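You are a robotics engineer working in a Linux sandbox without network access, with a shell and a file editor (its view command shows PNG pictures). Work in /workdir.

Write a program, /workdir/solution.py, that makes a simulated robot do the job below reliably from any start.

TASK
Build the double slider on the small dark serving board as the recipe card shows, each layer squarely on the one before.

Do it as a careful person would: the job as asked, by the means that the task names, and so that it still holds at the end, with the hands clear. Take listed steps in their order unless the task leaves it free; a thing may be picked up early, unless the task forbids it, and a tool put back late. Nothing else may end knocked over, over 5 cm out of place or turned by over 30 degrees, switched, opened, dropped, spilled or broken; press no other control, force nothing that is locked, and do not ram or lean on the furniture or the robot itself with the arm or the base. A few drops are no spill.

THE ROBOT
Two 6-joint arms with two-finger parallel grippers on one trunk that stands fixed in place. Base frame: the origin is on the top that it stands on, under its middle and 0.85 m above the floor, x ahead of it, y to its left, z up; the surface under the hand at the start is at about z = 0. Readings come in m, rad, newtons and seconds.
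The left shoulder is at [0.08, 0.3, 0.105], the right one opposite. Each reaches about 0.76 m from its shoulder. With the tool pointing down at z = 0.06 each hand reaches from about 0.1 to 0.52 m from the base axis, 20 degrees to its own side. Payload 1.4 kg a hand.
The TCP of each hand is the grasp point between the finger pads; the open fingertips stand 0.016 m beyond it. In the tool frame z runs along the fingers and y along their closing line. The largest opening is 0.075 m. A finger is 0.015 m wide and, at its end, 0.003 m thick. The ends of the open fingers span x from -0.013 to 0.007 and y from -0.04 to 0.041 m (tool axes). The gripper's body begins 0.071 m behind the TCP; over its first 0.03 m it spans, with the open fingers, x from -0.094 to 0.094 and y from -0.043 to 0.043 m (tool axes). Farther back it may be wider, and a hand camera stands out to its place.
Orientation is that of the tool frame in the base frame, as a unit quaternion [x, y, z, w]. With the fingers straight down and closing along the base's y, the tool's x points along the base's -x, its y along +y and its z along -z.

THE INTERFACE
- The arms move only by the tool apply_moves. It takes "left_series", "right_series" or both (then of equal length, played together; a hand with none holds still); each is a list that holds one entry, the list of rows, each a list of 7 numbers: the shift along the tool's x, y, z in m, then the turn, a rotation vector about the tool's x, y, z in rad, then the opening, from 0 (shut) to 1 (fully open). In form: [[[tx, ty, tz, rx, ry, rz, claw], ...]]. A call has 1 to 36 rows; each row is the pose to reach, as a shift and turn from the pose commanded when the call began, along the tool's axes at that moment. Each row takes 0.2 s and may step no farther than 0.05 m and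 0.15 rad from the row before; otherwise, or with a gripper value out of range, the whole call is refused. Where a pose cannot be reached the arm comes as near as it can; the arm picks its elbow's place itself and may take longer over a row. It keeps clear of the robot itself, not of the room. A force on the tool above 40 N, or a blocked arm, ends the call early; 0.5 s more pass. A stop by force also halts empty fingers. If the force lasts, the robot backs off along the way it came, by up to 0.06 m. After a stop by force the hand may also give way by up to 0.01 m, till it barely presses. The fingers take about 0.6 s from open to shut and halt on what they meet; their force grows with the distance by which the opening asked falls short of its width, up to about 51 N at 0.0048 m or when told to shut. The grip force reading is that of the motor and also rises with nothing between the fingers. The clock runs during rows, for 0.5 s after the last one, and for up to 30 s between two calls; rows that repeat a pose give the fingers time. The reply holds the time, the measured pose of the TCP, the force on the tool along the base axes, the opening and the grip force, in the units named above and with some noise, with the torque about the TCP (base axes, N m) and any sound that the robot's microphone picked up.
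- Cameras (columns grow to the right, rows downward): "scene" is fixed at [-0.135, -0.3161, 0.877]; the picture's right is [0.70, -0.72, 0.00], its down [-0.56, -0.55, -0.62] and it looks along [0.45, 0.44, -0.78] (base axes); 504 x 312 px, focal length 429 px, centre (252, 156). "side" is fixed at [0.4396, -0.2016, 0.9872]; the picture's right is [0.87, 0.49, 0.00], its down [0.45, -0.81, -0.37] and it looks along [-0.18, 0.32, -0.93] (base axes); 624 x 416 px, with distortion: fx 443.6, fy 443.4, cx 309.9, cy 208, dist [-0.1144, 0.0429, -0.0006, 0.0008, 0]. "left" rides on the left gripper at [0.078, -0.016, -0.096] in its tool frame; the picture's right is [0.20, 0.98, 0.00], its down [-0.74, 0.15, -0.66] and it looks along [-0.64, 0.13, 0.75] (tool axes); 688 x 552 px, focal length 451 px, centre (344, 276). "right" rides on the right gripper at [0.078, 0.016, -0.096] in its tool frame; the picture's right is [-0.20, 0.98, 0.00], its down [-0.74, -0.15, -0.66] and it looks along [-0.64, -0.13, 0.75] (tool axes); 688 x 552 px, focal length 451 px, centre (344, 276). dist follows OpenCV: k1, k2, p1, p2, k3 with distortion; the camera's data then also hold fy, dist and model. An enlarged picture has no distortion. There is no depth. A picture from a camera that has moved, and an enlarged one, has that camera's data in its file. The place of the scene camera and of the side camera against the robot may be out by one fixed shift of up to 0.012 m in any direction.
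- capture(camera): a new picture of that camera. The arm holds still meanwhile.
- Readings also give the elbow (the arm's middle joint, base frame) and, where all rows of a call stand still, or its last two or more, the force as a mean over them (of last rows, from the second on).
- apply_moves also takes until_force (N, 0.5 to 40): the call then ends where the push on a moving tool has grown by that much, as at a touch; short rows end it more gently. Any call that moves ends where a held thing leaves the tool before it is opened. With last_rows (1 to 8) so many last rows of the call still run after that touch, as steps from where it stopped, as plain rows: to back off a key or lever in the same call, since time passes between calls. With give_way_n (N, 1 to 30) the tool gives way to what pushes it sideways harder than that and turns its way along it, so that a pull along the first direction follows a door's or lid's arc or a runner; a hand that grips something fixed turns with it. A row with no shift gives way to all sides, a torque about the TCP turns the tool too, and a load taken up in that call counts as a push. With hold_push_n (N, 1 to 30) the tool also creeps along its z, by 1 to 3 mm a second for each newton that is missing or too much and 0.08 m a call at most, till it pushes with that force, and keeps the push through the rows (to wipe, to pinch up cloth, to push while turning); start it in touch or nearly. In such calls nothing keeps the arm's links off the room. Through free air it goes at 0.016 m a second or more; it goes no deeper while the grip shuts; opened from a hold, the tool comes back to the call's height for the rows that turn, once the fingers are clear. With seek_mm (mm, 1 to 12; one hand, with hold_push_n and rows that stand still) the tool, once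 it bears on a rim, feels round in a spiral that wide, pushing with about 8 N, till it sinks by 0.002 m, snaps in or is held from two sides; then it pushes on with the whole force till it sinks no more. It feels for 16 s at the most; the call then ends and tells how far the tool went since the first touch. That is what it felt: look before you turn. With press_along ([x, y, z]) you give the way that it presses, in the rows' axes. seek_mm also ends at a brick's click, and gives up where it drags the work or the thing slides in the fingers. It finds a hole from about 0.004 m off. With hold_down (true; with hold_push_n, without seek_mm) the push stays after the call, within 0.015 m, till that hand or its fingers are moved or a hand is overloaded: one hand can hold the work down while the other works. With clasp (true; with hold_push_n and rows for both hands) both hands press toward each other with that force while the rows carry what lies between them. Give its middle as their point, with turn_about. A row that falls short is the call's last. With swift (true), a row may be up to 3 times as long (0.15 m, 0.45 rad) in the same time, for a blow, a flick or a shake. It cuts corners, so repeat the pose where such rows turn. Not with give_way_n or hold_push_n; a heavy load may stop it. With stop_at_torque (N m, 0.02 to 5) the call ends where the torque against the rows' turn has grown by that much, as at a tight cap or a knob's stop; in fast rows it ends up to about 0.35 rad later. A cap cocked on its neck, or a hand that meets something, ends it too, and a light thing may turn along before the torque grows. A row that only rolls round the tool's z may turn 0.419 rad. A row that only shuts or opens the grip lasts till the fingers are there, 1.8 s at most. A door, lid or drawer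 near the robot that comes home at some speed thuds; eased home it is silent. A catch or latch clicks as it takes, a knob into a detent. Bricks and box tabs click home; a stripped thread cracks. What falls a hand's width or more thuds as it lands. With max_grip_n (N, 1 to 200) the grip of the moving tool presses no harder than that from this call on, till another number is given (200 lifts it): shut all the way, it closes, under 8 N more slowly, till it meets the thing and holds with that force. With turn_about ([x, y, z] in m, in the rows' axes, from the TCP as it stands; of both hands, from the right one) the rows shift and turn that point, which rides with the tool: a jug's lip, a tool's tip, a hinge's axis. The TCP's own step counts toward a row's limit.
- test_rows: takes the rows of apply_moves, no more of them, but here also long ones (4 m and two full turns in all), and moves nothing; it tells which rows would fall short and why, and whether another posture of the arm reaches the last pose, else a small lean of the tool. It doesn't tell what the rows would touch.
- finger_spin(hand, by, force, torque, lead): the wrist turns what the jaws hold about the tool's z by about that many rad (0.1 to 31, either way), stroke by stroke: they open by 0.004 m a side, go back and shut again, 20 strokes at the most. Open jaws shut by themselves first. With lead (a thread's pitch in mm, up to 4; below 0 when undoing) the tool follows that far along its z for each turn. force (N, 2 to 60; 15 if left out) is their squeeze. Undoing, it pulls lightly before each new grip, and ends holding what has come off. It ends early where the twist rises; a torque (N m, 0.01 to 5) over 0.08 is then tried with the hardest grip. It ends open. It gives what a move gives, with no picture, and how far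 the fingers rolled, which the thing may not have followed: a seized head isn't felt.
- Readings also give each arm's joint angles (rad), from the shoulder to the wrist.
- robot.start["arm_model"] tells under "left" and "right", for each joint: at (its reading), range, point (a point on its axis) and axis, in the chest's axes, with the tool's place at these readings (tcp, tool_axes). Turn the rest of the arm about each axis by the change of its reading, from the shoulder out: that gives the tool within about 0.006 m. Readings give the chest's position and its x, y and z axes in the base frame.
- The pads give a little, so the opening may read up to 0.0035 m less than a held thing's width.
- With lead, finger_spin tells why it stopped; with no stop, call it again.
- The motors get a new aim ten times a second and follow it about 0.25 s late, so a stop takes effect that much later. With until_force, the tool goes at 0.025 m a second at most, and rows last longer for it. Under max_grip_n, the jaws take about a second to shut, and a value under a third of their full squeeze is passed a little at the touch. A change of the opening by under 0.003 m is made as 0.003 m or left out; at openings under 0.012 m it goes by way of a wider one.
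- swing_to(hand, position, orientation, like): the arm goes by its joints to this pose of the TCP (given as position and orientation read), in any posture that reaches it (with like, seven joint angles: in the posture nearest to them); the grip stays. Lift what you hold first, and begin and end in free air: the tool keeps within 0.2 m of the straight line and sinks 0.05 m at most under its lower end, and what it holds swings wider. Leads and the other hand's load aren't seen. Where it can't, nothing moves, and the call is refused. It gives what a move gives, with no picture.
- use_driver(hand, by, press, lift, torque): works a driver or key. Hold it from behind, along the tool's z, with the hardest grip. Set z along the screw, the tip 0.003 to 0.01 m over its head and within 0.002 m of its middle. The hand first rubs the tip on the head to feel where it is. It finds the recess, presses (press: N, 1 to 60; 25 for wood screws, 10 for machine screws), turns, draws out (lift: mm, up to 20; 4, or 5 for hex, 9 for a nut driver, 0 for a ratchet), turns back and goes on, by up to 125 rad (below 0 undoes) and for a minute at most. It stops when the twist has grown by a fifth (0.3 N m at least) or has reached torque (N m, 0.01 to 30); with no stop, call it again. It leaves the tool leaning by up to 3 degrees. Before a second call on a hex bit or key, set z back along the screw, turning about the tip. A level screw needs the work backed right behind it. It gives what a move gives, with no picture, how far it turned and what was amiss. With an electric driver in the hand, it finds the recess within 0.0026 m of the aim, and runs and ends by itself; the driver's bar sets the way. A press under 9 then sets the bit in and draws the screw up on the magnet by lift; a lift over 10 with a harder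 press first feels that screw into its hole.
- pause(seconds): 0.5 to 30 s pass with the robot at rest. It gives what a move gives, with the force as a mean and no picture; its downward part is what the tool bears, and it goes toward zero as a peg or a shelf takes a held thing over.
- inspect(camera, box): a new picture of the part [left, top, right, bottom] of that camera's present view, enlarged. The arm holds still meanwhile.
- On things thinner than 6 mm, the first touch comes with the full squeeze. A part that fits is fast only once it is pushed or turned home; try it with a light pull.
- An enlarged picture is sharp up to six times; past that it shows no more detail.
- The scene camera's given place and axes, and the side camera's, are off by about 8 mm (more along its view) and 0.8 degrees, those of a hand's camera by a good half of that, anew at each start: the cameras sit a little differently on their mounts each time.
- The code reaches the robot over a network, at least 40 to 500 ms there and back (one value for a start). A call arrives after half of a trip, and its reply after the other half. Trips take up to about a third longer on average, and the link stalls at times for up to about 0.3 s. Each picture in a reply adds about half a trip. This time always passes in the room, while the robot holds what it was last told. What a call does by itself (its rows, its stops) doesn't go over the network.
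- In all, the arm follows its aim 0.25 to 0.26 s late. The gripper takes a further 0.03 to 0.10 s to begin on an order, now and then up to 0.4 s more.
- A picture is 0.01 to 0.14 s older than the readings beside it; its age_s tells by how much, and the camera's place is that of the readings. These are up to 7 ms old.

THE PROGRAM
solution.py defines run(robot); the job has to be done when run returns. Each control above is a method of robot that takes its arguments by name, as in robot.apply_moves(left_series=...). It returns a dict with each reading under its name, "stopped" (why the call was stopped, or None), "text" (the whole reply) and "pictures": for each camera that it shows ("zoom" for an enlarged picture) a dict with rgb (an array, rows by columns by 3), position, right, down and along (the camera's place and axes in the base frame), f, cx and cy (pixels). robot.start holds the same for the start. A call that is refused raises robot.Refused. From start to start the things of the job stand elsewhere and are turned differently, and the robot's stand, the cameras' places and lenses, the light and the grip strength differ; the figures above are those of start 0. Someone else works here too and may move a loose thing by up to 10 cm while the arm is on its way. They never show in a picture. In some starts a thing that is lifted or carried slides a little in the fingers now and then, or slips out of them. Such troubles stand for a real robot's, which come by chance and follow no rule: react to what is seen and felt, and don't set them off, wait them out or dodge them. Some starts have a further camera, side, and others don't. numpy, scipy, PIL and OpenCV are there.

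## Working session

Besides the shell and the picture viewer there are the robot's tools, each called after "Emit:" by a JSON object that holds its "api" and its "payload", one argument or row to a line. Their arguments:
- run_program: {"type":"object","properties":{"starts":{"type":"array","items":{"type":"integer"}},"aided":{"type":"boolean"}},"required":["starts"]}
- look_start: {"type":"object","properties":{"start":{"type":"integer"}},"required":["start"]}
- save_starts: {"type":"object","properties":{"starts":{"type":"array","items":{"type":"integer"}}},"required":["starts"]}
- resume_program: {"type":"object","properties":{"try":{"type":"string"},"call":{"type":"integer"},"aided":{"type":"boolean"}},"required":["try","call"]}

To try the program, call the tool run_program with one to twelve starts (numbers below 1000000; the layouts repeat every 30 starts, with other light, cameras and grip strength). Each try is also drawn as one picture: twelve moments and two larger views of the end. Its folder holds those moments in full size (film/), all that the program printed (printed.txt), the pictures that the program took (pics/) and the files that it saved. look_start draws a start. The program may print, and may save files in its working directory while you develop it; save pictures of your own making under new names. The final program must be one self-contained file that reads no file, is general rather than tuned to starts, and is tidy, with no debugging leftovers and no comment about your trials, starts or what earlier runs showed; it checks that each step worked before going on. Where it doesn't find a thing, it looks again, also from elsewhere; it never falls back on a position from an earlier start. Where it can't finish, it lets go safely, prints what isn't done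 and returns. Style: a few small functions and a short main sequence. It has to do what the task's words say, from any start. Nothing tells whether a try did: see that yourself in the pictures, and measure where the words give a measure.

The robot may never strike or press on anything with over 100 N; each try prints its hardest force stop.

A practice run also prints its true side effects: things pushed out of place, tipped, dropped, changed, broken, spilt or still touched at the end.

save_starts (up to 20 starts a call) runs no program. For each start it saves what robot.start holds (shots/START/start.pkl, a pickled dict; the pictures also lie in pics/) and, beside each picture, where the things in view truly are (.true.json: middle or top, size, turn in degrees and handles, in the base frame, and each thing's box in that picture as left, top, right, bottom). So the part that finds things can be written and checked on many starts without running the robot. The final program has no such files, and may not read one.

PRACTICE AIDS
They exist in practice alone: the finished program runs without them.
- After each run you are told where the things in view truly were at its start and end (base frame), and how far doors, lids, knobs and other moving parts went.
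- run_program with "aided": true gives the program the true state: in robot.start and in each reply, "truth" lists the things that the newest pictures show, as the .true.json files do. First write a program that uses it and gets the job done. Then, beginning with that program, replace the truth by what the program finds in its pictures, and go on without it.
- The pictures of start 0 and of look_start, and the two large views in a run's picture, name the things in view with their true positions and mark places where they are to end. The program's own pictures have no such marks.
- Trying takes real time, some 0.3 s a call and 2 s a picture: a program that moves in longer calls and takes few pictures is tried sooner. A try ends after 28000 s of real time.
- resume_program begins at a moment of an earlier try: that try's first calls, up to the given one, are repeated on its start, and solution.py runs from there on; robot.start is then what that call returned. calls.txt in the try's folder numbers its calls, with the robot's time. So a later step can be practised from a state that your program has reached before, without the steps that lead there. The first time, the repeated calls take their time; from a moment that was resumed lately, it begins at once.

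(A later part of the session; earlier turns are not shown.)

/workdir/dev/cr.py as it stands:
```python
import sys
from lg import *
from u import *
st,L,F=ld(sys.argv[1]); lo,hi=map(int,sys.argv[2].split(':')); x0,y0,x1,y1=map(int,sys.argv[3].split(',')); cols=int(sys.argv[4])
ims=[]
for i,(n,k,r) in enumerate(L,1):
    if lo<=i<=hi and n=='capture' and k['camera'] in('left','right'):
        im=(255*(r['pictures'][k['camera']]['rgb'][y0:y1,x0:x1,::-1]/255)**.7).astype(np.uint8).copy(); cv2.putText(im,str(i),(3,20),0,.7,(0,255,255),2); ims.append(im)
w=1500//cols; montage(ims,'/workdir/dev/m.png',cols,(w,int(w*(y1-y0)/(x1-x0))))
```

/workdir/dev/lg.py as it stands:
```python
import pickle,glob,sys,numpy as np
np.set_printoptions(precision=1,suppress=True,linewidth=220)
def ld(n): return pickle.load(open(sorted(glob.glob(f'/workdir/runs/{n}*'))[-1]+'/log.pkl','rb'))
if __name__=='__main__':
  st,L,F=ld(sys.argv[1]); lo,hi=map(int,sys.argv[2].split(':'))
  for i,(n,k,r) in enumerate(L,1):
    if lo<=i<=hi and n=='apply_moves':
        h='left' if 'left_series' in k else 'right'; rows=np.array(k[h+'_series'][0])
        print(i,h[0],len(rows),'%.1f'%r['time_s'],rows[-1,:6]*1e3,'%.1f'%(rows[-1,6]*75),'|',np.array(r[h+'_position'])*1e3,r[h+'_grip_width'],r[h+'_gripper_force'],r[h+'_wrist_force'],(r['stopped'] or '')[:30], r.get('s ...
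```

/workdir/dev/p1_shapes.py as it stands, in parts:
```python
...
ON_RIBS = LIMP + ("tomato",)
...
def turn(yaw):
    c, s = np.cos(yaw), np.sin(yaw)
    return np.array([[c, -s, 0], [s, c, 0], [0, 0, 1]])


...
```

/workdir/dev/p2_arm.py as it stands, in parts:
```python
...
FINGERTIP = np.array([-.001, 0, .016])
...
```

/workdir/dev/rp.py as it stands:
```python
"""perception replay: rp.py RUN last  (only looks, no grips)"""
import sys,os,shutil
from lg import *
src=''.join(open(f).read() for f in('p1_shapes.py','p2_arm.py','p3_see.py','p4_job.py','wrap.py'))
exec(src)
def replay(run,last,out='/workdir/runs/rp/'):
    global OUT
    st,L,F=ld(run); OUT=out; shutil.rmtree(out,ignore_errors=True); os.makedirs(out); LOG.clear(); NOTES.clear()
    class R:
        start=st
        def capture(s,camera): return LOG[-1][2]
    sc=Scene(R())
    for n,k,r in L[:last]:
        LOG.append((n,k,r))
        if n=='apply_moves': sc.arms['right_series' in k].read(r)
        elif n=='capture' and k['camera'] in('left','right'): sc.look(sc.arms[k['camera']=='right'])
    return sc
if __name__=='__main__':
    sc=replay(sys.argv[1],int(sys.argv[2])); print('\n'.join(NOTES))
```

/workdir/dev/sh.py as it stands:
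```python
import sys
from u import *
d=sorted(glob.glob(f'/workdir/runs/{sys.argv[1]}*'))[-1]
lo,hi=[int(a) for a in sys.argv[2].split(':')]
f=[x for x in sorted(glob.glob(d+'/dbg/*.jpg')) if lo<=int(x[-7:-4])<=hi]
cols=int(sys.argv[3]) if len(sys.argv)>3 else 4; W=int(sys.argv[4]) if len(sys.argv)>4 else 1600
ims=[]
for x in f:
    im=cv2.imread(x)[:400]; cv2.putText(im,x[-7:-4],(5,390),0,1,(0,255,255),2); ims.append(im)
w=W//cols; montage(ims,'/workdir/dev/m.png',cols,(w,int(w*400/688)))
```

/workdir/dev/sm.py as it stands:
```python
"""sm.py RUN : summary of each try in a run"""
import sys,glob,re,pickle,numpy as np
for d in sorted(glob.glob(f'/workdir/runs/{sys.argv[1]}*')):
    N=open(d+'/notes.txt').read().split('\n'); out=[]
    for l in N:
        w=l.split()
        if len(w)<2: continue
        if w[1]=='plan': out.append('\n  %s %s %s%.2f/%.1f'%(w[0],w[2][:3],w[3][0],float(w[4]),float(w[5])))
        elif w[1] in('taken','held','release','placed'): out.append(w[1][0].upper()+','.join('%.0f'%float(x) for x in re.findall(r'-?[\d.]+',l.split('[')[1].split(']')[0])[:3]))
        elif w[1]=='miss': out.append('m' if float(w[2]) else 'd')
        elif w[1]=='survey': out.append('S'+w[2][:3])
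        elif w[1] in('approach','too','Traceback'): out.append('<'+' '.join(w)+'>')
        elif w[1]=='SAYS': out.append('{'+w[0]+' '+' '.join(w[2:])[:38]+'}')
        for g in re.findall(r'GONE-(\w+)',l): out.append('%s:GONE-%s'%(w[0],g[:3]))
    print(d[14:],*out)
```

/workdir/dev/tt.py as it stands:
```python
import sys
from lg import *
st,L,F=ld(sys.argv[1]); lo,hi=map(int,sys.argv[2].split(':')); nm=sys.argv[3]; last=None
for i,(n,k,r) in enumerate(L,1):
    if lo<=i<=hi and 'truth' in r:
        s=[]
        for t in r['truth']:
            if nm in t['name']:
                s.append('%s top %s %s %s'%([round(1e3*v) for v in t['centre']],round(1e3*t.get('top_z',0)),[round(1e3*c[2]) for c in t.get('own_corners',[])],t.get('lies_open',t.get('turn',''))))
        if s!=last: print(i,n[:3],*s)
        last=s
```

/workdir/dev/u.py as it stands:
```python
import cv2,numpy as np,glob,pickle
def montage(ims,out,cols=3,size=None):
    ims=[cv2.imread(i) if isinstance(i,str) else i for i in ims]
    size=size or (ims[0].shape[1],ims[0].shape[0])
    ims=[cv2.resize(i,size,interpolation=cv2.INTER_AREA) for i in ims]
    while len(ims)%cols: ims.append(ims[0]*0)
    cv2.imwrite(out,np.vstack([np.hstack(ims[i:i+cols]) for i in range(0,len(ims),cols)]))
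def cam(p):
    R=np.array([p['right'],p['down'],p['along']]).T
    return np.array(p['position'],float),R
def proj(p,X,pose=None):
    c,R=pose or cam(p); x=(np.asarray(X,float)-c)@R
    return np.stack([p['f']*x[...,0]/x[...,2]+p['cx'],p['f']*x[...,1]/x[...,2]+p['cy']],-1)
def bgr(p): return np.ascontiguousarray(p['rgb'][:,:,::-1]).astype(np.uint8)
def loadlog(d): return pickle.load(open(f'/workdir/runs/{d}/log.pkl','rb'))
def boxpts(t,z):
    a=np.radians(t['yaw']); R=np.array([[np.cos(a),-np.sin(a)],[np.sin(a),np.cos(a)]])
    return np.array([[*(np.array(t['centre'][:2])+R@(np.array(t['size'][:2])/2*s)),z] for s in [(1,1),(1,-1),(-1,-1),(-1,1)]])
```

Emit:
{"api": "run_program", "payload": {
  "starts": [4,5,6,7],
  "aided": true
}}

```text
start 4: the program ran to its end; ended at 333 s after 199 calls; force stops 0; side effects: none; picture: runs/020_start4/film.png
truly, at the start (base frame, m): slider heel middle [0.287, -0.218, 0.012]; lettuce leaf middle [0.319, 0.177, 0.013], its own corners [[0.296, 0.204, 0.013], [0.293, 0.154, 0.013], [0.34, 0.151, 0.013], [0.344, 0.199, 0.013]], 100% lying open; tomato slice middle [0.229, 0.184, 0.017]; slider patty middle [0.286, -0.298, 0.011]; slider patty middle [0.377, -0.297, 0.01]; cheddar slice middle [0.223, 0.104, 0.013], its own corners [[0.199, 0.132, 0.013], [0.195, 0.079, 0.013], [0.248, 0.075, 0.013], [0.252, 0.128, 0.013]], 100% lying open; cheddar slice middle [0.313, 0.097, 0.013], its own corners [[0.287, 0.124, 0.013], [0.286, 0.071, 0.013], [0.34, 0.07, 0.013], [0.34, 0.124, 0.013]], 100% lying open; slider crown middle [0.377, -0.221, 0.015]; serving board middle [0.303, -0.07, 0.01], turned -90.0 degrees; bun tray middle [0.331, -0.258, 0.006], turned -92.0 degrees; garnish tray middle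 [0.271, 0.14, 0.006], turned -94.0 degrees; recipe card middle [0.572, -0.108, 0.133], turned -82.0 degrees
truly, at the end (base frame, m): slider heel middle [0.304, -0.068, 0.028]; lettuce leaf middle [0.321, 0.187, 0.013], its own corners [[0.299, 0.215, 0.013], [0.294, 0.165, 0.013], [0.342, 0.161, 0.013], [0.347, 0.209, 0.013]], 100% lying open; tomato slice middle [0.231, 0.192, 0.017]; slider patty middle [0.286, -0.298, 0.011]; slider patty middle [0.377, -0.297, 0.01]; cheddar slice middle [0.225, 0.113, 0.013], its own corners [[0.201, 0.141, 0.013], [0.197, 0.088, 0.013], [0.25, 0.084, 0.013], [0.254, 0.137, 0.013]], 100% lying open; cheddar slice middle [0.315, 0.105, 0.013], its own corners [[0.288, 0.131, 0.013], [0.288, 0.079, 0.013], [0.341, 0.078, 0.013], [0.342, 0.131, 0.013]], 100% lying open; slider crown middle [0.378, -0.221, 0.015]; serving board middle [0.303, -0.07, 0.01], turned -90.0 degrees; bun tray middle [0.331, -0.258, 0.006], turned -92.0 degrees; garnish tray middle [0.274, 0.149, 0.006], turned -94.0 degrees; recipe card middle [0.572, -0.108, 0.133], turned -82.0 degrees
Not done: the lettuce will not sit squarely on the stack. Still to be stacked: lettuce, tomato, patty, cheddar, patty, cheddar, crown.

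start 5: the program ran to its end; ended at 247 s after 120 calls; force stops 0; side effects: none; picture: runs/020_start5/film.png
truly, at the start (base frame, m): slider heel middle [0.244, -0.22, 0.012]; lettuce leaf middle [0.307, 0.169, 0.013], its own corners [[0.287, 0.198, 0.013], [0.28, 0.148, 0.013], [0.327, 0.142, 0.013], [0.334, 0.19, 0.013]], 100% lying open; tomato slice middle [0.218, 0.182, 0.017]; slider patty middle [0.254, -0.3, 0.011]; slider patty middle [0.344, -0.286, 0.01]; cheddar slice middle [0.207, 0.103, 0.013], its own corners [[0.185, 0.132, 0.013], [0.177, 0.08, 0.013], [0.23, 0.072, 0.013], [0.237, 0.125, 0.013]], 100% lying open; cheddar slice middle [0.296, 0.09, 0.013], its own corners [[0.272, 0.118, 0.013], [0.268, 0.066, 0.013], [0.321, 0.062, 0.013], [0.325, 0.115, 0.013]], 100% lying open; slider crown middle [0.334, -0.211, 0.015]; serving board middle [0.303, -0.07, 0.01], turned -90.0 degrees; bun tray middle [0.293, -0.254, 0.006], turned -84.0 degrees; garnish tray middle [0.257, 0.136, 0.006], turned -98.0 degrees; recipe card middle [0.559, -0.052, 0.133], turned -95.0 degrees
truly, at the end (base frame, m): slider heel middle [0.306, -0.066, 0.028]; lettuce leaf middle [0.286, -0.007, 0.019], its own corners [[0.314, 0.014, 0.013], [0.308, -0.034, 0.021], [0.26, -0.028, 0.021], [0.266, 0.018, 0.011]], 100% lying open; tomato slice middle [0.218, 0.182, 0.017]; slider patty middle [0.254, -0.3, 0.011]; slider patty middle [0.344, -0.286, 0.01]; cheddar slice middle [0.207, 0.103, 0.013], its own corners [[0.185, 0.132, 0.013], [0.177, 0.08, 0.013], [0.23, 0.072, 0.013], [0.237, 0.125, 0.013]], 100% lying open; cheddar slice middle [0.296, 0.09, 0.013], its own corners [[0.272, 0.118, 0.013], [0.268, 0.066, 0.013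], [0.321, 0.062, 0.013], [0.325, 0.115, 0.013]], 100% lying open; slider crown middle [0.334, -0.211, 0.015]; serving board middle [0.303, -0.07, 0.01], turned -90.0 degrees; bun tray middle [0.293, -0.254, 0.006], turned -84.0 degrees; garnish tray middle [0.257, 0.136, 0.006], turned -98.0 degrees; recipe card middle [0.559, -0.052, 0.133], turned -95.0 degrees
Not done: I cannot find the lettuce. Still to be stacked: lettuce, tomato, patty, cheddar, patty, cheddar, crown.

start 6: the program ran to its end; ended at 367 s after 180 calls; force stops 0; side effects: none; picture: runs/020_start6/film.png
truly, at the start (base frame, m): slider heel middle [0.174, -0.169, 0.012]; lettuce leaf middle [0.255, 0.215, 0.013], its own corners [[0.231, 0.24, 0.013], [0.231, 0.189, 0.013], [0.279, 0.191, 0.013], [0.279, 0.239, 0.013]], 100% lying open; tomato slice middle [0.165, 0.214, 0.017]; slider patty middle [0.183, -0.249, 0.011]; slider patty middle [0.274, -0.235, 0.01]; cheddar slice middle [0.166, 0.134, 0.013], its own corners [[0.139, 0.16, 0.013], [0.14, 0.107, 0.013], [0.193, 0.107, 0.013], [0.192, 0.161, 0.013]], 100% lying open; cheddar slice middle [0.256, 0.135, 0.013], its own corners [[0.228, 0.159, 0.013], [0.232, 0.106, 0.013], [0.285, 0.11, 0.013], [0.281, 0.164, 0.013]], 100% lying open; slider crown middle [0.264, -0.16, 0.015]; serving board middle [0.164, -0.015, 0.01], turned -177.0 degrees; bun tray middle [0.223, -0.203, 0.006], turned -84.0 degrees; garnish tray middle [0.211, 0.174, 0.006], turned -90.0 degrees; recipe card middle [0.548, 0.002, 0.133], turned -72.0 degrees
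truly, at the end (base frame, m): slider heel middle [0.165, -0.012, 0.028]; lettuce leaf middle [0.259, 0.224, 0.013], its own corners [[0.234, 0.249, 0.013], [0.234, 0.199, 0.013], [0.282, 0.2, 0.013], [0.282, 0.249, 0.013]], 100% lying open; tomato slice middle [0.165, 0.219, 0.017]; slider patty middle [0.183, -0.249, 0.011]; slider patty middle [0.274, -0.235, 0.01]; cheddar slice middle [0.166, 0.139, 0.013], its own corners [[0.139, 0.165, 0.013], [0.14, 0.112, 0.013], [0.193, 0.112, 0.013], [0.192, 0.166, 0.013]], 100% lying open; cheddar slice middle [0.256, 0.14, 0.013], its own corners [[0.227, 0.164, 0.013], [0.232, 0.111, 0.013], [0.285, 0.115, 0.013], [0.28, 0.169, 0.013]], 100% lying open; slider crown middle [0.264, -0.16, 0.015]; serving board middle [0.164, -0.015, 0.01], turned -177.0 degrees; bun tray middle [0.223, -0.203, 0.006], turned -84.0 degrees; garnish tray middle [0.211, 0.18, 0.006], turned -89.0 degrees; recipe card middle [0.548, 0.002, 0.133], turned -72.0 degrees
Not done: the lettuce will not sit squarely on the stack. Still to be stacked: lettuce, tomato, patty, cheddar, patty, cheddar, crown.

start 7: the program ran to its end; ended at 201 s after 104 calls; force stops 0; side effects: none; picture: runs/020_start7/film.png
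truly, at the start (base frame, m): slider heel middle [0.278, -0.222, 0.012]; lettuce leaf middle [0.317, 0.185, 0.013], its own corners [[0.292, 0.21, 0.013], [0.294, 0.159, 0.013], [0.342, 0.161, 0.013], [0.34, 0.21, 0.013]], 100% lying open; tomato slice middle [0.228, 0.182, 0.017]; slider patty middle [0.277, -0.303, 0.011]; slider patty middle [0.369, -0.301, 0.01]; cheddar slice middle [0.23, 0.102, 0.013], its own corners [[0.202, 0.128, 0.013], [0.204, 0.075, 0.013], [0.257, 0.076, 0.013], [0.256, 0.13, 0.013]], 100% lying open; cheddar slice middle [0.32, 0.105, 0.013], its own corners [[0.291, 0.129, 0.013], [0.296, 0.076, 0.013], [0.349, 0.081, 0.013], [0.344, 0.134, 0.013]], 100% lying open; slider crown middle [0.369, -0.225, 0.015]; serving board middle [0.274, -0.064, 0.01], turned 104.0 degrees; bun tray middle [0.322, -0.263, 0.006], turned -92.0 degrees; garnish tray middle [0.274, 0.144, 0.006], turned -88.0 degrees; recipe card middle [0.653, -0.033, 0.133], turned -90.0 degrees
truly, at the end (base frame, m): slider heel middle [0.276, -0.061, 0.028]; lettuce leaf middle [0.31, 0.178, 0.013], its own corners [[0.307, 0.213, 0.012], [0.345, 0.18, 0.013], [0.313, 0.145, 0.009], [0.277, 0.176, 0.013]], 100% lying open; tomato slice middle [0.228, 0.182, 0.017]; slider patty middle [0.277, -0.303, 0.011]; slider patty middle [0.369, -0.301, 0.01]; cheddar slice middle [0.23, 0.102, 0.013], its own corners [[0.202, 0.128, 0.013], [0.204, 0.075, 0.013], [0.257, 0.076, 0.013], [0.256, 0.13, 0.013]], 100% lying open; cheddar slice middle [0.32, 0.105, 0.013], its own corners [[0.291, 0.129, 0.013], [0.296, 0.076, 0.013], [0.349, 0.081, 0.013], [0.344, 0.134, 0.013]], 100% lying open; slider crown middle [0.369, -0.225, 0.015]; serving board middle [0.274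, -0.064, 0.01], turned 104.0 degrees; bun tray middle [0.322, -0.263, 0.006], turned -92.0 degrees; garnish tray middle [0.274, 0.144, 0.006], turned -88.0 degrees
Not done: I cannot find the lettuce. Still to be stacked: lettuce, tomato, patty, cheddar, patty, cheddar, crown.
```

```bash
cd /workdir/dev && python3 sm.py 020 | cut -c1-420; grep -v "fill\|try" ../runs/020_start4/notes.txt | sed -n '20,48p' | cut -c1-150
```

```text
020_start4 Shee 
  5 hee r0.00/0.3 m m d T-0,-2,-3 H-2,-2,-3 m d R-3,-1,-3 P1,2,20 Slet 
  35 let l0.10/0.4 m d d <52 too wide 0.0666> 
  53 let l0.10/0.4 m m d d <72 too wide 0.0688> 
  73 let l0.10/0.4 m d d <91 too wide 0.063> 
  92 let l0.10/0.4 m m d d <111 too wide 0.0694> 
  112 let l0.05/0.4 m m d d <131 too wide 0.0688> 
  132 let l0.05/0.4 m m d d <151 too wide 0.065> 
  152 let l0.05/0.4 m m m d d <175 too wide 0.0688> 
  176 let l0.05/0.4 m m d d <197 too wide 0.0688>
020_start5 Shee 
  5 hee r0.00/0.0 m m d T2,0,-3 H0,0,-3 m d R0,0,-2 P2,3,20 Slet 
  36 let l0.10/0.4 m d T0,-0,6 H4,-0,6 49:GONE-let <49 approach broken at a distance> 
  49 let r0.00/1.0 m m m d d T1,2,-0 73:GONE-let H1,2,-0 Slet Slet Slet Slet Slet Slet Slet Slet Slet Slet Slet Slet Slet Slet Slet Slet Slet Slet Slet
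020_start6 Shee Shee 
  10 hee r0.00/0.0 m d T2,-0,-4 H-0,-0,-4 m d R-0,-0,-2 P2,2,20 Slet 
  40 let l0.00/0.4 m m d d 
  56 let l0.00/0.4 m d d 
  71 let l0.00/0.4 m d d 
  86 let l0.00/0.4 m d d 
  100 let l0.00/0.4 m d d 
  114 let l0.00/0.4 m d d <131 too wide 0.0696> 
  132 let l0.00/0.4 m m m d d T-1,-5,5 {155 stopped in row 4 (left hand): the held} H-8,-5,4 158:GONE-let <158 approach broken at a distance> Slet Slet 
  164 let l0.00/0.4 m d d
020_start7 Shee Sboa 
  9 hee r0.00/0.4 m m d T-1,0,-5 H-2,0,-4 m d R-3,0,-3 P2,2,20 Slet 
  41 let l0.10/0.5 m m d T-1,0,5 58:GONE-let H-1,0,5 Slet Slet Slet Slet Slet Slet Slet Slet Slet Slet Slet Slet Slet Slet Slet Slet Slet Slet Slet
26 arrived [-0.2 -0.1  0.8]
26 release [-2.7 -0.9 -3.3 -5. ] 0.0502
29   look r hee 0.98/1.00 cro 0.63/0.28 boa 0.99/0.81 tra 1.00/0.12
29 placed [  0.9   1.5  19.8 748.9]
31 survey lettuce [322. 176.  12.]
35   look l boa 0.67/0.11 che 1.00/1.00 let 0.95/1.00 tom 0.87/1.00 che 1.00/0.53 tra 0.81/0.66
35 plan lettuce left 0.1 0.3841 0.1223
38   look l tom 1.00/0.33 che 0.83/0.73 let 1.00/1.00 che 1.00/0.10 tra 0.48/0.31
42   look l che 0.85/0.44 let 1.00/1.00 tra 1.00/0.12
42   miss 0.0204 [ 2.5 -0.1  0.6]
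46   look l tom 1.00/0.11 che 0.72/0.22 let 1.00/1.00 tra 1.00/0.09
46   miss 0 [-1.7  1.4  2.7]
50   look l tom 1.00/0.12 che 0.88/0.22 let 1.00/0.98 tra 0.94/0.10
50   miss 0 [-1.7  1.3  2.9]
50 arrived [-1.6  1.4  2.9]
52 too wide 0.0666
53 plan lettuce left 0.1 0.3647 0.1207
56   look l tom 1.00/0.44 che 0.98/0.62 che 1.00/0.23 let 0.55/1.00 tra 0.81/0.30
59   look l che 0.89/0.44 let 0.67/1.00 tra 1.00/0.11
59   miss 0.0204 [ 0.7 -1.3 -0.1]
62   look l che 0.87/0.44 let 0.89/1.00 tra 1.00/0.11
62   miss 0.0204 [ 1.  -0.5 -0.6]
66   look l tom 1.00/0.14 che 0.96/0.22 let 0.93/0.92 tra 1.00/0.09
66   miss 0 [-3.3  0.9  2.2]
70   look l tom 1.00/0.14 che 1.00/0.21 let 0.99/0.91 tra 1.00/0.09
70   miss 0 [-3.4  0.8  2.4]
70 arrived [-3.4  1.   2.4]
72 too wide 0.0688
73 plan lettuce left 0.1 0.356 0.1208
```

```bash
cd /workdir/dev && python3 sh.py 020_start4 35:62 3 1500; python3 lg.py 020_start4 39:55 | cut -c1-150; python3 tt.py 020_start4 30:70 lettuce;  python3 tt.py 020_start4 30:70 garnish
```

```text
39 l 8 75.7 [-15.9   8.3  48.4 -24.5   9.9  10.6] 75.0 | [320.7 172.6  37. ] 0.0749 0.1 [-1.2, -0.3, 1.9]  
40 l 4 77.3 [ -2.1  -3.5  -8.6  27.5 -25.5   1.9] 75.0 | [322.2 172.5  37.4] 0.0749 0.1 [5.1, -3.8, 0.8]  
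41 l 4 78.8 [-4.8 -1.9 -7.1  2.9 -8.1  0.2] 75.0 | [323.3 172.2  39.4] 0.0749 0.0 [-2.2, 0.0, -3.9]  
43 l 7 81.9 [ 13.3   3.6  34.7 -30.1  29.9 -13.3] 75.0 | [318.  172.5  21.2] 0.0749 0.1 [1.7, -0.4, 6.9]  
44 l 4 83.5 [-1.1  3.8  0.4 -0.7 -0.4  9.4] 75.0 | [318.7 174.1  20.9] 0.0749 0.0 [2.2, -2.9, 8.1]  
45 l 4 85.0 [ 1.3 -2.5  0.4  0.7  0.3  9.8] 75.0 | [318.1 173.1  21.1] 0.0749 0.0 [2.4, -0.7, 7.7]  
47 l 4 87.7 [  0.6  -1.9   0.9  -2.7  -2.2 -21.8] 75.0 | [318.  172.6  20.9] 0.0749 0.1 [5.5, -1.3, 8.5]  
48 l 4 89.2 [ 1.2 -2.5  0.1 15.4  6.1 -0. ] 75.0 | [317.6 172.   21. ] 0.0749 0.1 [5.4, -1.3, 9.6]  
49 l 4 90.7 [ 0.2  0.1  0.5 -0.1  0.3 -0. ] 75.0 | [317.6 172.   21. ] 0.0749 0.0 [5.3, -1.0, 9.9]  
51 l 3 98.2 [0. 0. 0. 0. 0. 0.] 58.0 | [317.9 173.8  20.4] 0.0666 1.9 [2.1, 0.7, 8.5]  
52 l 3 99.5 [0. 0. 0. 0. 0. 0.] 58.0 | [317.9 173.8  20.4] 0.0666 2.4 [2.8, 0.8, 9.4]  
53 l 3 101.0 [0. 0. 0. 0. 0. 0.] 75.0 | [317.5 172.8  20.5] 0.0746 0.0 [1.7, 0.3, 9.1]  
54 l 3 102.4 [0. 0. 0. 0. 0. 0.] 75.0 | [317.5 172.8  20.5] 0.0746 0.0 [1.7, 0.0, 9.3]  
55 l 7 104.5 [ 32.3   1.4 -64.7 -17.7  -6.3  -1.8] 75.0 | [284.6 174.6  69.7] 0.0746 0.0 [5.0, -1.8, 1.2]  
30 cap [319, 177, 13] top 14 [13, 13, 13, 13] 1.0
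51 app [319, 179, 13] top 14 [13, 13, 13, 13] 1.0
53 app [319, 182, 13] top 14 [13, 13, 13, 13] 1.0
55 app [319, 181, 13] top 14 [13, 13, 13, 13] 1.0
30 cap [271, 140, 6] top 0 [] 
51 app [271, 139, 6] top 0 [] 
53 app [271, 141, 6] top 0 [] 
```

View /workdir/dev/m.png

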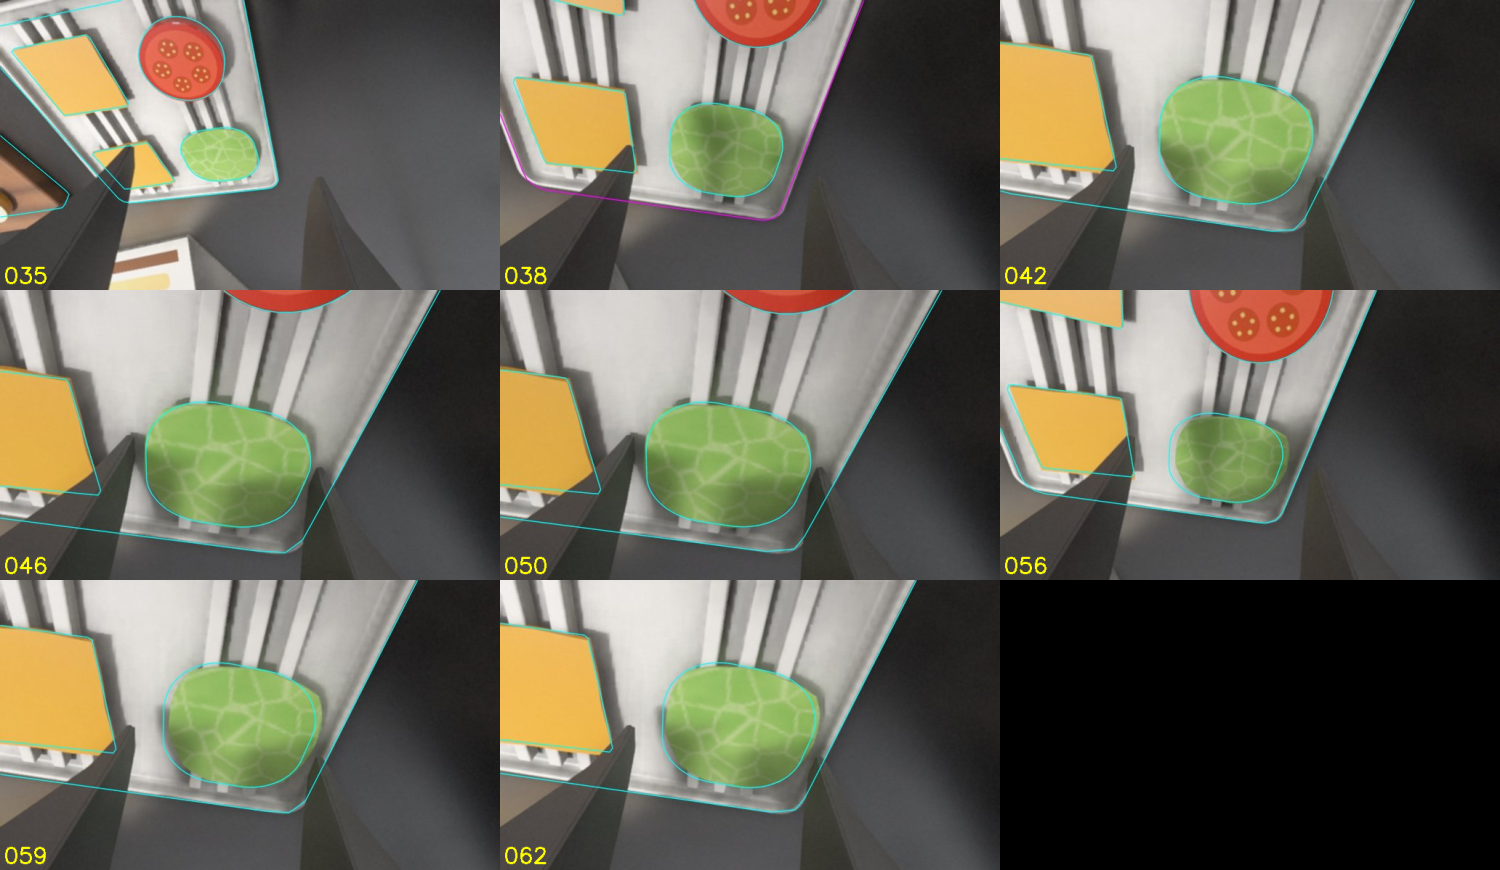

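```bash
cd /workdir/dev && cat > ft.py <<'EOF'
"""ft.py RUN lo:hi : fingertips in the garnish tray's frame at low looks"""
from rp import *
for run in sys.argv[2:]:
  st,L,F=ld(run); lo,hi=map(int,sys.argv[1].split(':')); print(run)
  for n,side,(tcp,A),things in F:
    if not lo<=n<=hi: continue
    tip=tcp+A@FINGERTIP
    if tip[2]>.017: continue
    r=[x for x in L[:n] if x[0]=='apply_moves'][-1][2]; w=r[side+'_grip_width']
    tr=[t for t in things if t[0]=='tray' and np.linalg.norm(t[1]-tip)<.1]; fd=[t for t in things if t[0] in ON_RIBS and np.linalg.norm(t[1]-tip)<.03]
    if not tr or not fd: continue
    _,o,yaw,_=tr[0]; loc=lambda p:(p-o)@turn(yaw); sg=np.sign(loc(tip)[0])
    P=np.array([[loc(tcp+A@[x,s*w/2,.016]) for x in(-.0065,.0055)] for s in(1,-1)])*[sg,1,1]*1e3
    P=P[np.argsort(P[:,0,0])]
    print(n,fd[0][0][:3],'food x %.1f z %.1f'%(loc(fd[0][1])[0]*sg*1e3,fd[0][1][2]*1e3),'inner x',P[0,:,0],'z',P[0,:,2],'outer x',P[1,:,0],'z',P[1,:,2],'Fz',r[side+'_wrist_force'][2])
EOF
python3 ft.py 0:135 020_start4 020_start6 020_start5 020_start7 017_start4 017_start7 017_start35| head -70; python3 cr.py 020_start4 46:46 330,150,560,330 1
```

```text
020_start4
46 let food x 39.0 z 12.0 inner x [1. 1.] z [8.7 7.7] outer x [75.9 75.9] z [8.9 7.8] Fz 7.7
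50 let food x 39.0 z 11.9 inner x [0.8 0.9] z [8.9 7.8] outer x [75.7 75.8] z [9.  7.8] Fz 9.9
66 let food x 41.3 z 11.7 inner x [1.9 1.9] z [7.9 6.8] outer x [76.1 76.1] z [8.2 7.1] Fz 7.9
70 let food x 41.7 z 11.7 inner x [1.6 1.7] z [8. 7.] outer x [76.2 76.3] z [8.3 7.2] Fz 10.1
84 let food x 42.3 z 11.4 inner x [1.8 1.8] z [7.5 6.4] outer x [76.7 76.7] z [7.7 6.6] Fz 9.7
88 let food x 42.3 z 11.4 inner x [1.9 1.9] z [7.5 6.4] outer x [76.8 76.8] z [7.6 6.6] Fz 12.1
105 let food x 41.7 z 11.1 inner x [1.9 1.9] z [7.2 6.1] outer x [76.8 76.8] z [7.3 6.2] Fz 12.3
109 let food x 41.6 z 11.0 inner x [1.9 1.9] z [7.3 6.2] outer x [76.8 76.8] z [7.3 6.2] Fz 12.5
125 let food x 41.3 z 10.9 inner x [1.7 1.7] z [6.5 6.1] outer x [76.6 76.6] z [6.7 6.3] Fz 3.2
129 let food x 41.3 z 10.9 inner x [1.8 1.8] z [6.6 6.1] outer x [76.7 76.7] z [6.8 6.3] Fz 11.5
020_start6
020_start5
44 let food x 39.7 z 11.4 inner x [-0.5 -0.5] z [6.5 5.3] outer x [74.4 74.4] z [6.8 5.5] Fz 5.0
020_start7
55 let food x 40.0 z 11.4 inner x [-1.2 -1.2] z [6.5 5.3] outer x [73.9 73.9] z [6.2 5. ] Fz -0.3
017_start4
14 let food x 39.6 z 11.3 inner x [5.4 5.3] z [5.7 5.7] outer x [77.3 77.3] z [5.9 5.9] Fz 5.3
33 let food x 42.6 z 11.4 inner x [6.4 6.4] z [14.1 13. ] outer x [79.4 79.4] z [14.3 13.1] Fz 11.4
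53 let food x 47.4 z 11.5 inner x [12.  12.1] z [7.8 5. ] outer x [84.6 84.7] z [8.1 5.2] Fz 2.1
66 let food x 49.4 z 11.6 inner x [13.1 13. ] z [6.6 5.4] outer x [86.4 86.3] z [6.3 5. ] Fz 1.7
82 let food x 50.1 z 11.6 inner x [14.7 14.7] z [9.  5.1] outer x [88. 88.] z [9.5 5.5] Fz 6.1
95 let food x 49.6 z 11.6 inner x [14.1 14. ] z [8.2 5.8] outer x [86.7 86.6] z [8.1 5.8] Fz 6.5
108 let food x 49.4 z 11.6 inner x [13.7 13.7] z [8.2 5.9] outer x [87. 87.] z [8.2 5.8] Fz -0.1
017_start7
14 let food x 40.3 z 11.5 inner x [4.8 4.8] z [5.1 5.1] outer x [75.8 75.8] z [5.1 5.1] Fz 2.9
32 let food x 40.6 z 11.4 inner x [3.4 3.5] z [6.3 5.2] outer x [76.2 76.4] z [6.3 5.2] Fz -1.4
48 let food x 40.8 z 11.4 inner x [3.6 3.5] z [10.1  7.1] outer x [76.5 76.4] z [10.  7.] Fz 2.6
66 let food x 41.1 z 11.4 inner x [4.  4.1] z [6.1 4.9] outer x [76.9 77. ] z [6.2 5. ] Fz 0.2
85 let food x 47.1 z 11.4 inner x [11.1 11.2] z [16. 12.] outer x [84.  84.1] z [16.7 12.6] Fz 13.3
105 let food x 54.2 z 11.8 inner x [17.9 17.9] z [7.7 5.3] outer x [90.8 90.8] z [7.9 5.4] Fz 3.7
129 let food x 53.2 z 11.7 inner x [15.4 15.4] z [12.7 10.7] outer x [88.3 88.3] z [13.5 11.4] Fz 1.3
017_start35
15 let food x 39.8 z 11.2 inner x [6.4 6.2] z [12.  12.2] outer x [78.4 78.1] z [12.6 12.8] Fz 11.4
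35 let food x 47.2 z 11.3 inner x [10.9 10.8] z [12.6 11.6] outer x [83.6 83.5] z [13. 12.] Fz 12.5
54 let food x 49.1 z 11.4 inner x [12.4 12.4] z [9. 6.] outer x [85.9 85.9] z [8.8 5.8] Fz -3.5
68 let food x 49.7 z 11.4 inner x [13.3 13.2] z [6.1 5. ] outer x [86.3 86.1] z [6.  4.9] Fz 4.5
81 let food x 50.6 z 11.4 inner x [13.4 13.3] z [8.8 4.7] outer x [86.6 86.5] z [8.6 4.5] Fz -0.1
94 let food x 50.6 z 11.5 inner x [15.4 15.2] z [6.9 4.6] outer x [88.4 88.2] z [7.  4.7] Fz 0.0
113 let food x 51.2 z 11.6 inner x [15.3 15.3] z [8.1 5.7] outer x [88. 88.] z [7.9 5.5] Fz 5.7
```

View /workdir/dev/m.png

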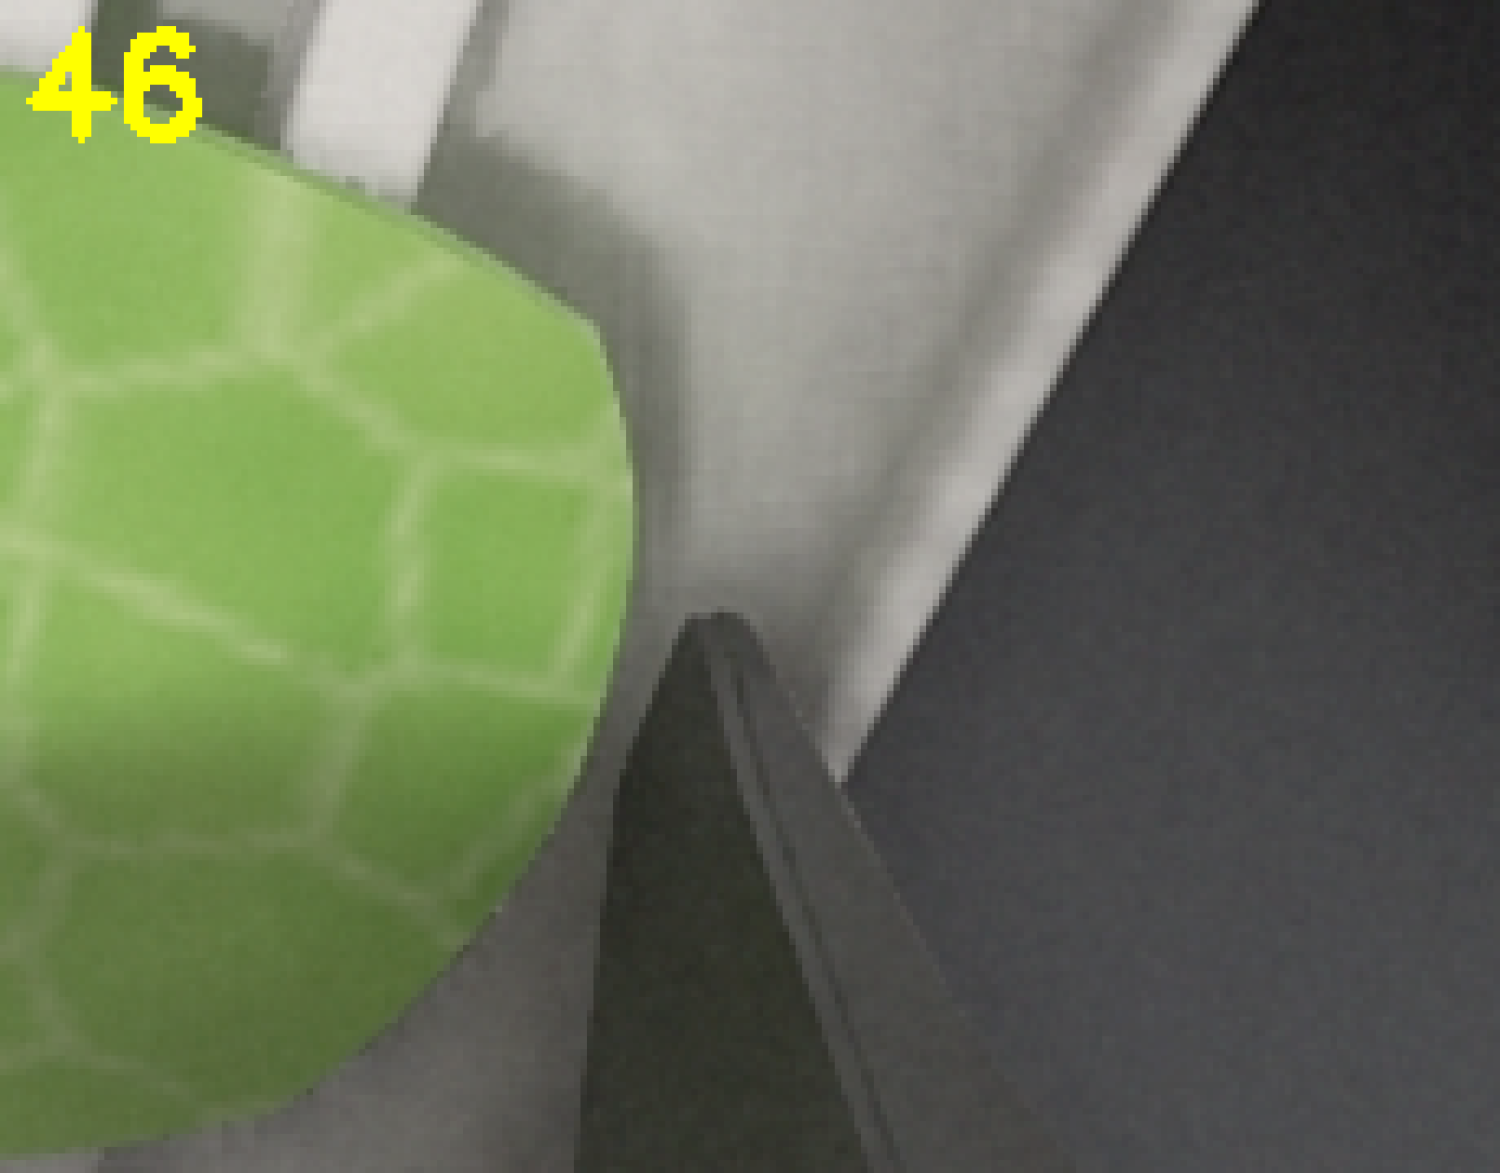

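```bash
cd /workdir/dev && python3 lg.py 020_start7 52:60 | cut -c1-150; python3 tt.py 020_start7 30:70 lettuce; python3 lg.py 020_start5 42:50 | cut -c1-150; python3 tt.py 020_start5 30:80 lettuce; grep "try lett" ../runs/020_start7/notes.txt | head -5;  grep "try lett" ../runs/020_start5/notes.txt | head -8; python3 sh.py 020_start7 55:63 3 1500; cp m.png m1.png;  python3 sh.py 020_start5 44:53 4 1500; python3 -c "
import cv2,numpy as np
cv2.imwrite('m.png',np.vstack([cv2.imread('m1.png'),cv2.imread('m.png')]))"
```

```text
53 l 7 92.2 [  5.2   9.2  36.1 -33.7  27.7 -11. ] 75.0 | [315.6 188.8  20.4] 0.0751 0.0 [0.0, -1.4, 3.4]  
54 l 4 93.7 [ -7.4  -9.9  -6.5  32.7 -21.5  29.6] 75.0 | [315.7 186.   20.5] 0.0751 0.0 [-5.6, 2.2, -0.3]  
56 l 3 97.8 [0. 0. 0. 0. 0. 0.] 58.0 | [317.1 185.2  20.9] 0.0588 0.0 [-3.6, 1.8, 0.2]  
57 l 14 101.3 [ 35.2   3.3 -54.8 -20.3  -5.2 -15.4] 58.0 | [288.3 184.1  72.1] 0.0588 0.1 [6.2, -1.0, 1.8]  
59 l 11 105.1 [ 55.4  33.  -69.   74.6 -38.  528.6] 58.0 | [224.6 218.2 134.2] 0.0588 0.0 [0.1, 1.5, -4.5]  
30 app [317, 185, 13] top 14 [13, 13, 13, 13] 1.0
56 app [320, 182, 21] top 32 [22, 24, 13, 15] 1.0
57 app [310, 178, 13] top 14 [12, 13, 9, 13] 1.0
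42 l 7 83.0 [11.5  4.4 25.7 -9.1 24.3 -1.7] 75.0 | [305.8 164.3  21.1] 0.0749 0.0 [-0.7, -1.6, 4.1]  
43 l 4 84.5 [ -1.4   2.2   0.3 -15.6  -7.1 -15.6] 75.0 | [306.  164.7  21. ] 0.0749 0.0 [-0.3, -1.3, 5.0]  
45 l 3 88.0 [0. 0. 0. 0. 0. 0.] 58.0 | [306.7 165.   21.1] 0.0567 0.2 [-0.5, -1.1, 4.4]  
46 l 14 91.5 [ 23.4  -3.4 -62.6  15.1 -28.6  11.6] 58.0 | [277.8 168.5  71.6] 0.0567 0.2 [4.5, -2.4, 1.6]  
48 l 16 95.8 [ -10.8 -190.3    5.   107.2   42.4  864.4] 58.0 | [270.6 -17.8  75.9] 0.0567 0.1 [-5.0, 7.1, -2.7]  
50 l 20 101.6 [  290.9   205.5   -89.6   -78.3    48.9 -1204.9] 58.0 | [267.8 340.2 125.2] 0.0567 0.1 [-4.4, -2.8, -4.7]  
30 cap [307, 169, 13] top 14 [13, 13, 13, 13] 1.0
45 app [309, 168, 19] top 28 [14, 22, 16, 12] 1.0
46 app [281, 173, 69] top 78 [64, 72, 65, 62] 1.0
48 app [284, -24, 27] top 41 [22, 41, 29, 20] 1.0
71 app [285, -17, 31] top 49 [19, 47, 30, 20] 0.99
72 app [286, -7, 19] top 22 [13, 21, 21, 11] 1.0
41     try lettuce 0.944288 [314. 190.  12.] 0.88 0.88/1.00
58     try lettuce 0.96055967 [310. 180.  12.] 0.00 0.00/0.00
60     try lettuce 0.9416907 [308. 182.  12.] 0.00 0.00/0.00
64     try lettuce 0.94318634 [308. 182.  12.] 0.00 0.00/0.00
69     try lettuce 0.9499516 [308. 182.  12.] 0.00 0.00/0.00
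36     try lettuce 0.94452083 [302. 172.  12.] 0.90 0.90/1.00
49     try lettuce 0.7580272 [290. -28.  12.] 0.76 0.76/0.77
73     try lettuce 0.7603603 [284.   4.  12.] 0.86 0.86/0.35
75     try lettuce 0.7091825 [290.   2.  12.] 0.00 0.00/0.00
79     try lettuce 0.82409406 [292.  -2.  12.] 0.80 0.80/0.31
84     try lettuce 0.8251188 [292.   0.  12.] 0.80 0.80/0.31
89     try lettuce 0.6014604 [284.  20.  12.] 0.38 0.38/0.36
91     try lettuce 0.70026124 [294. -12.  12.] 0.68 0.68/0.85
```

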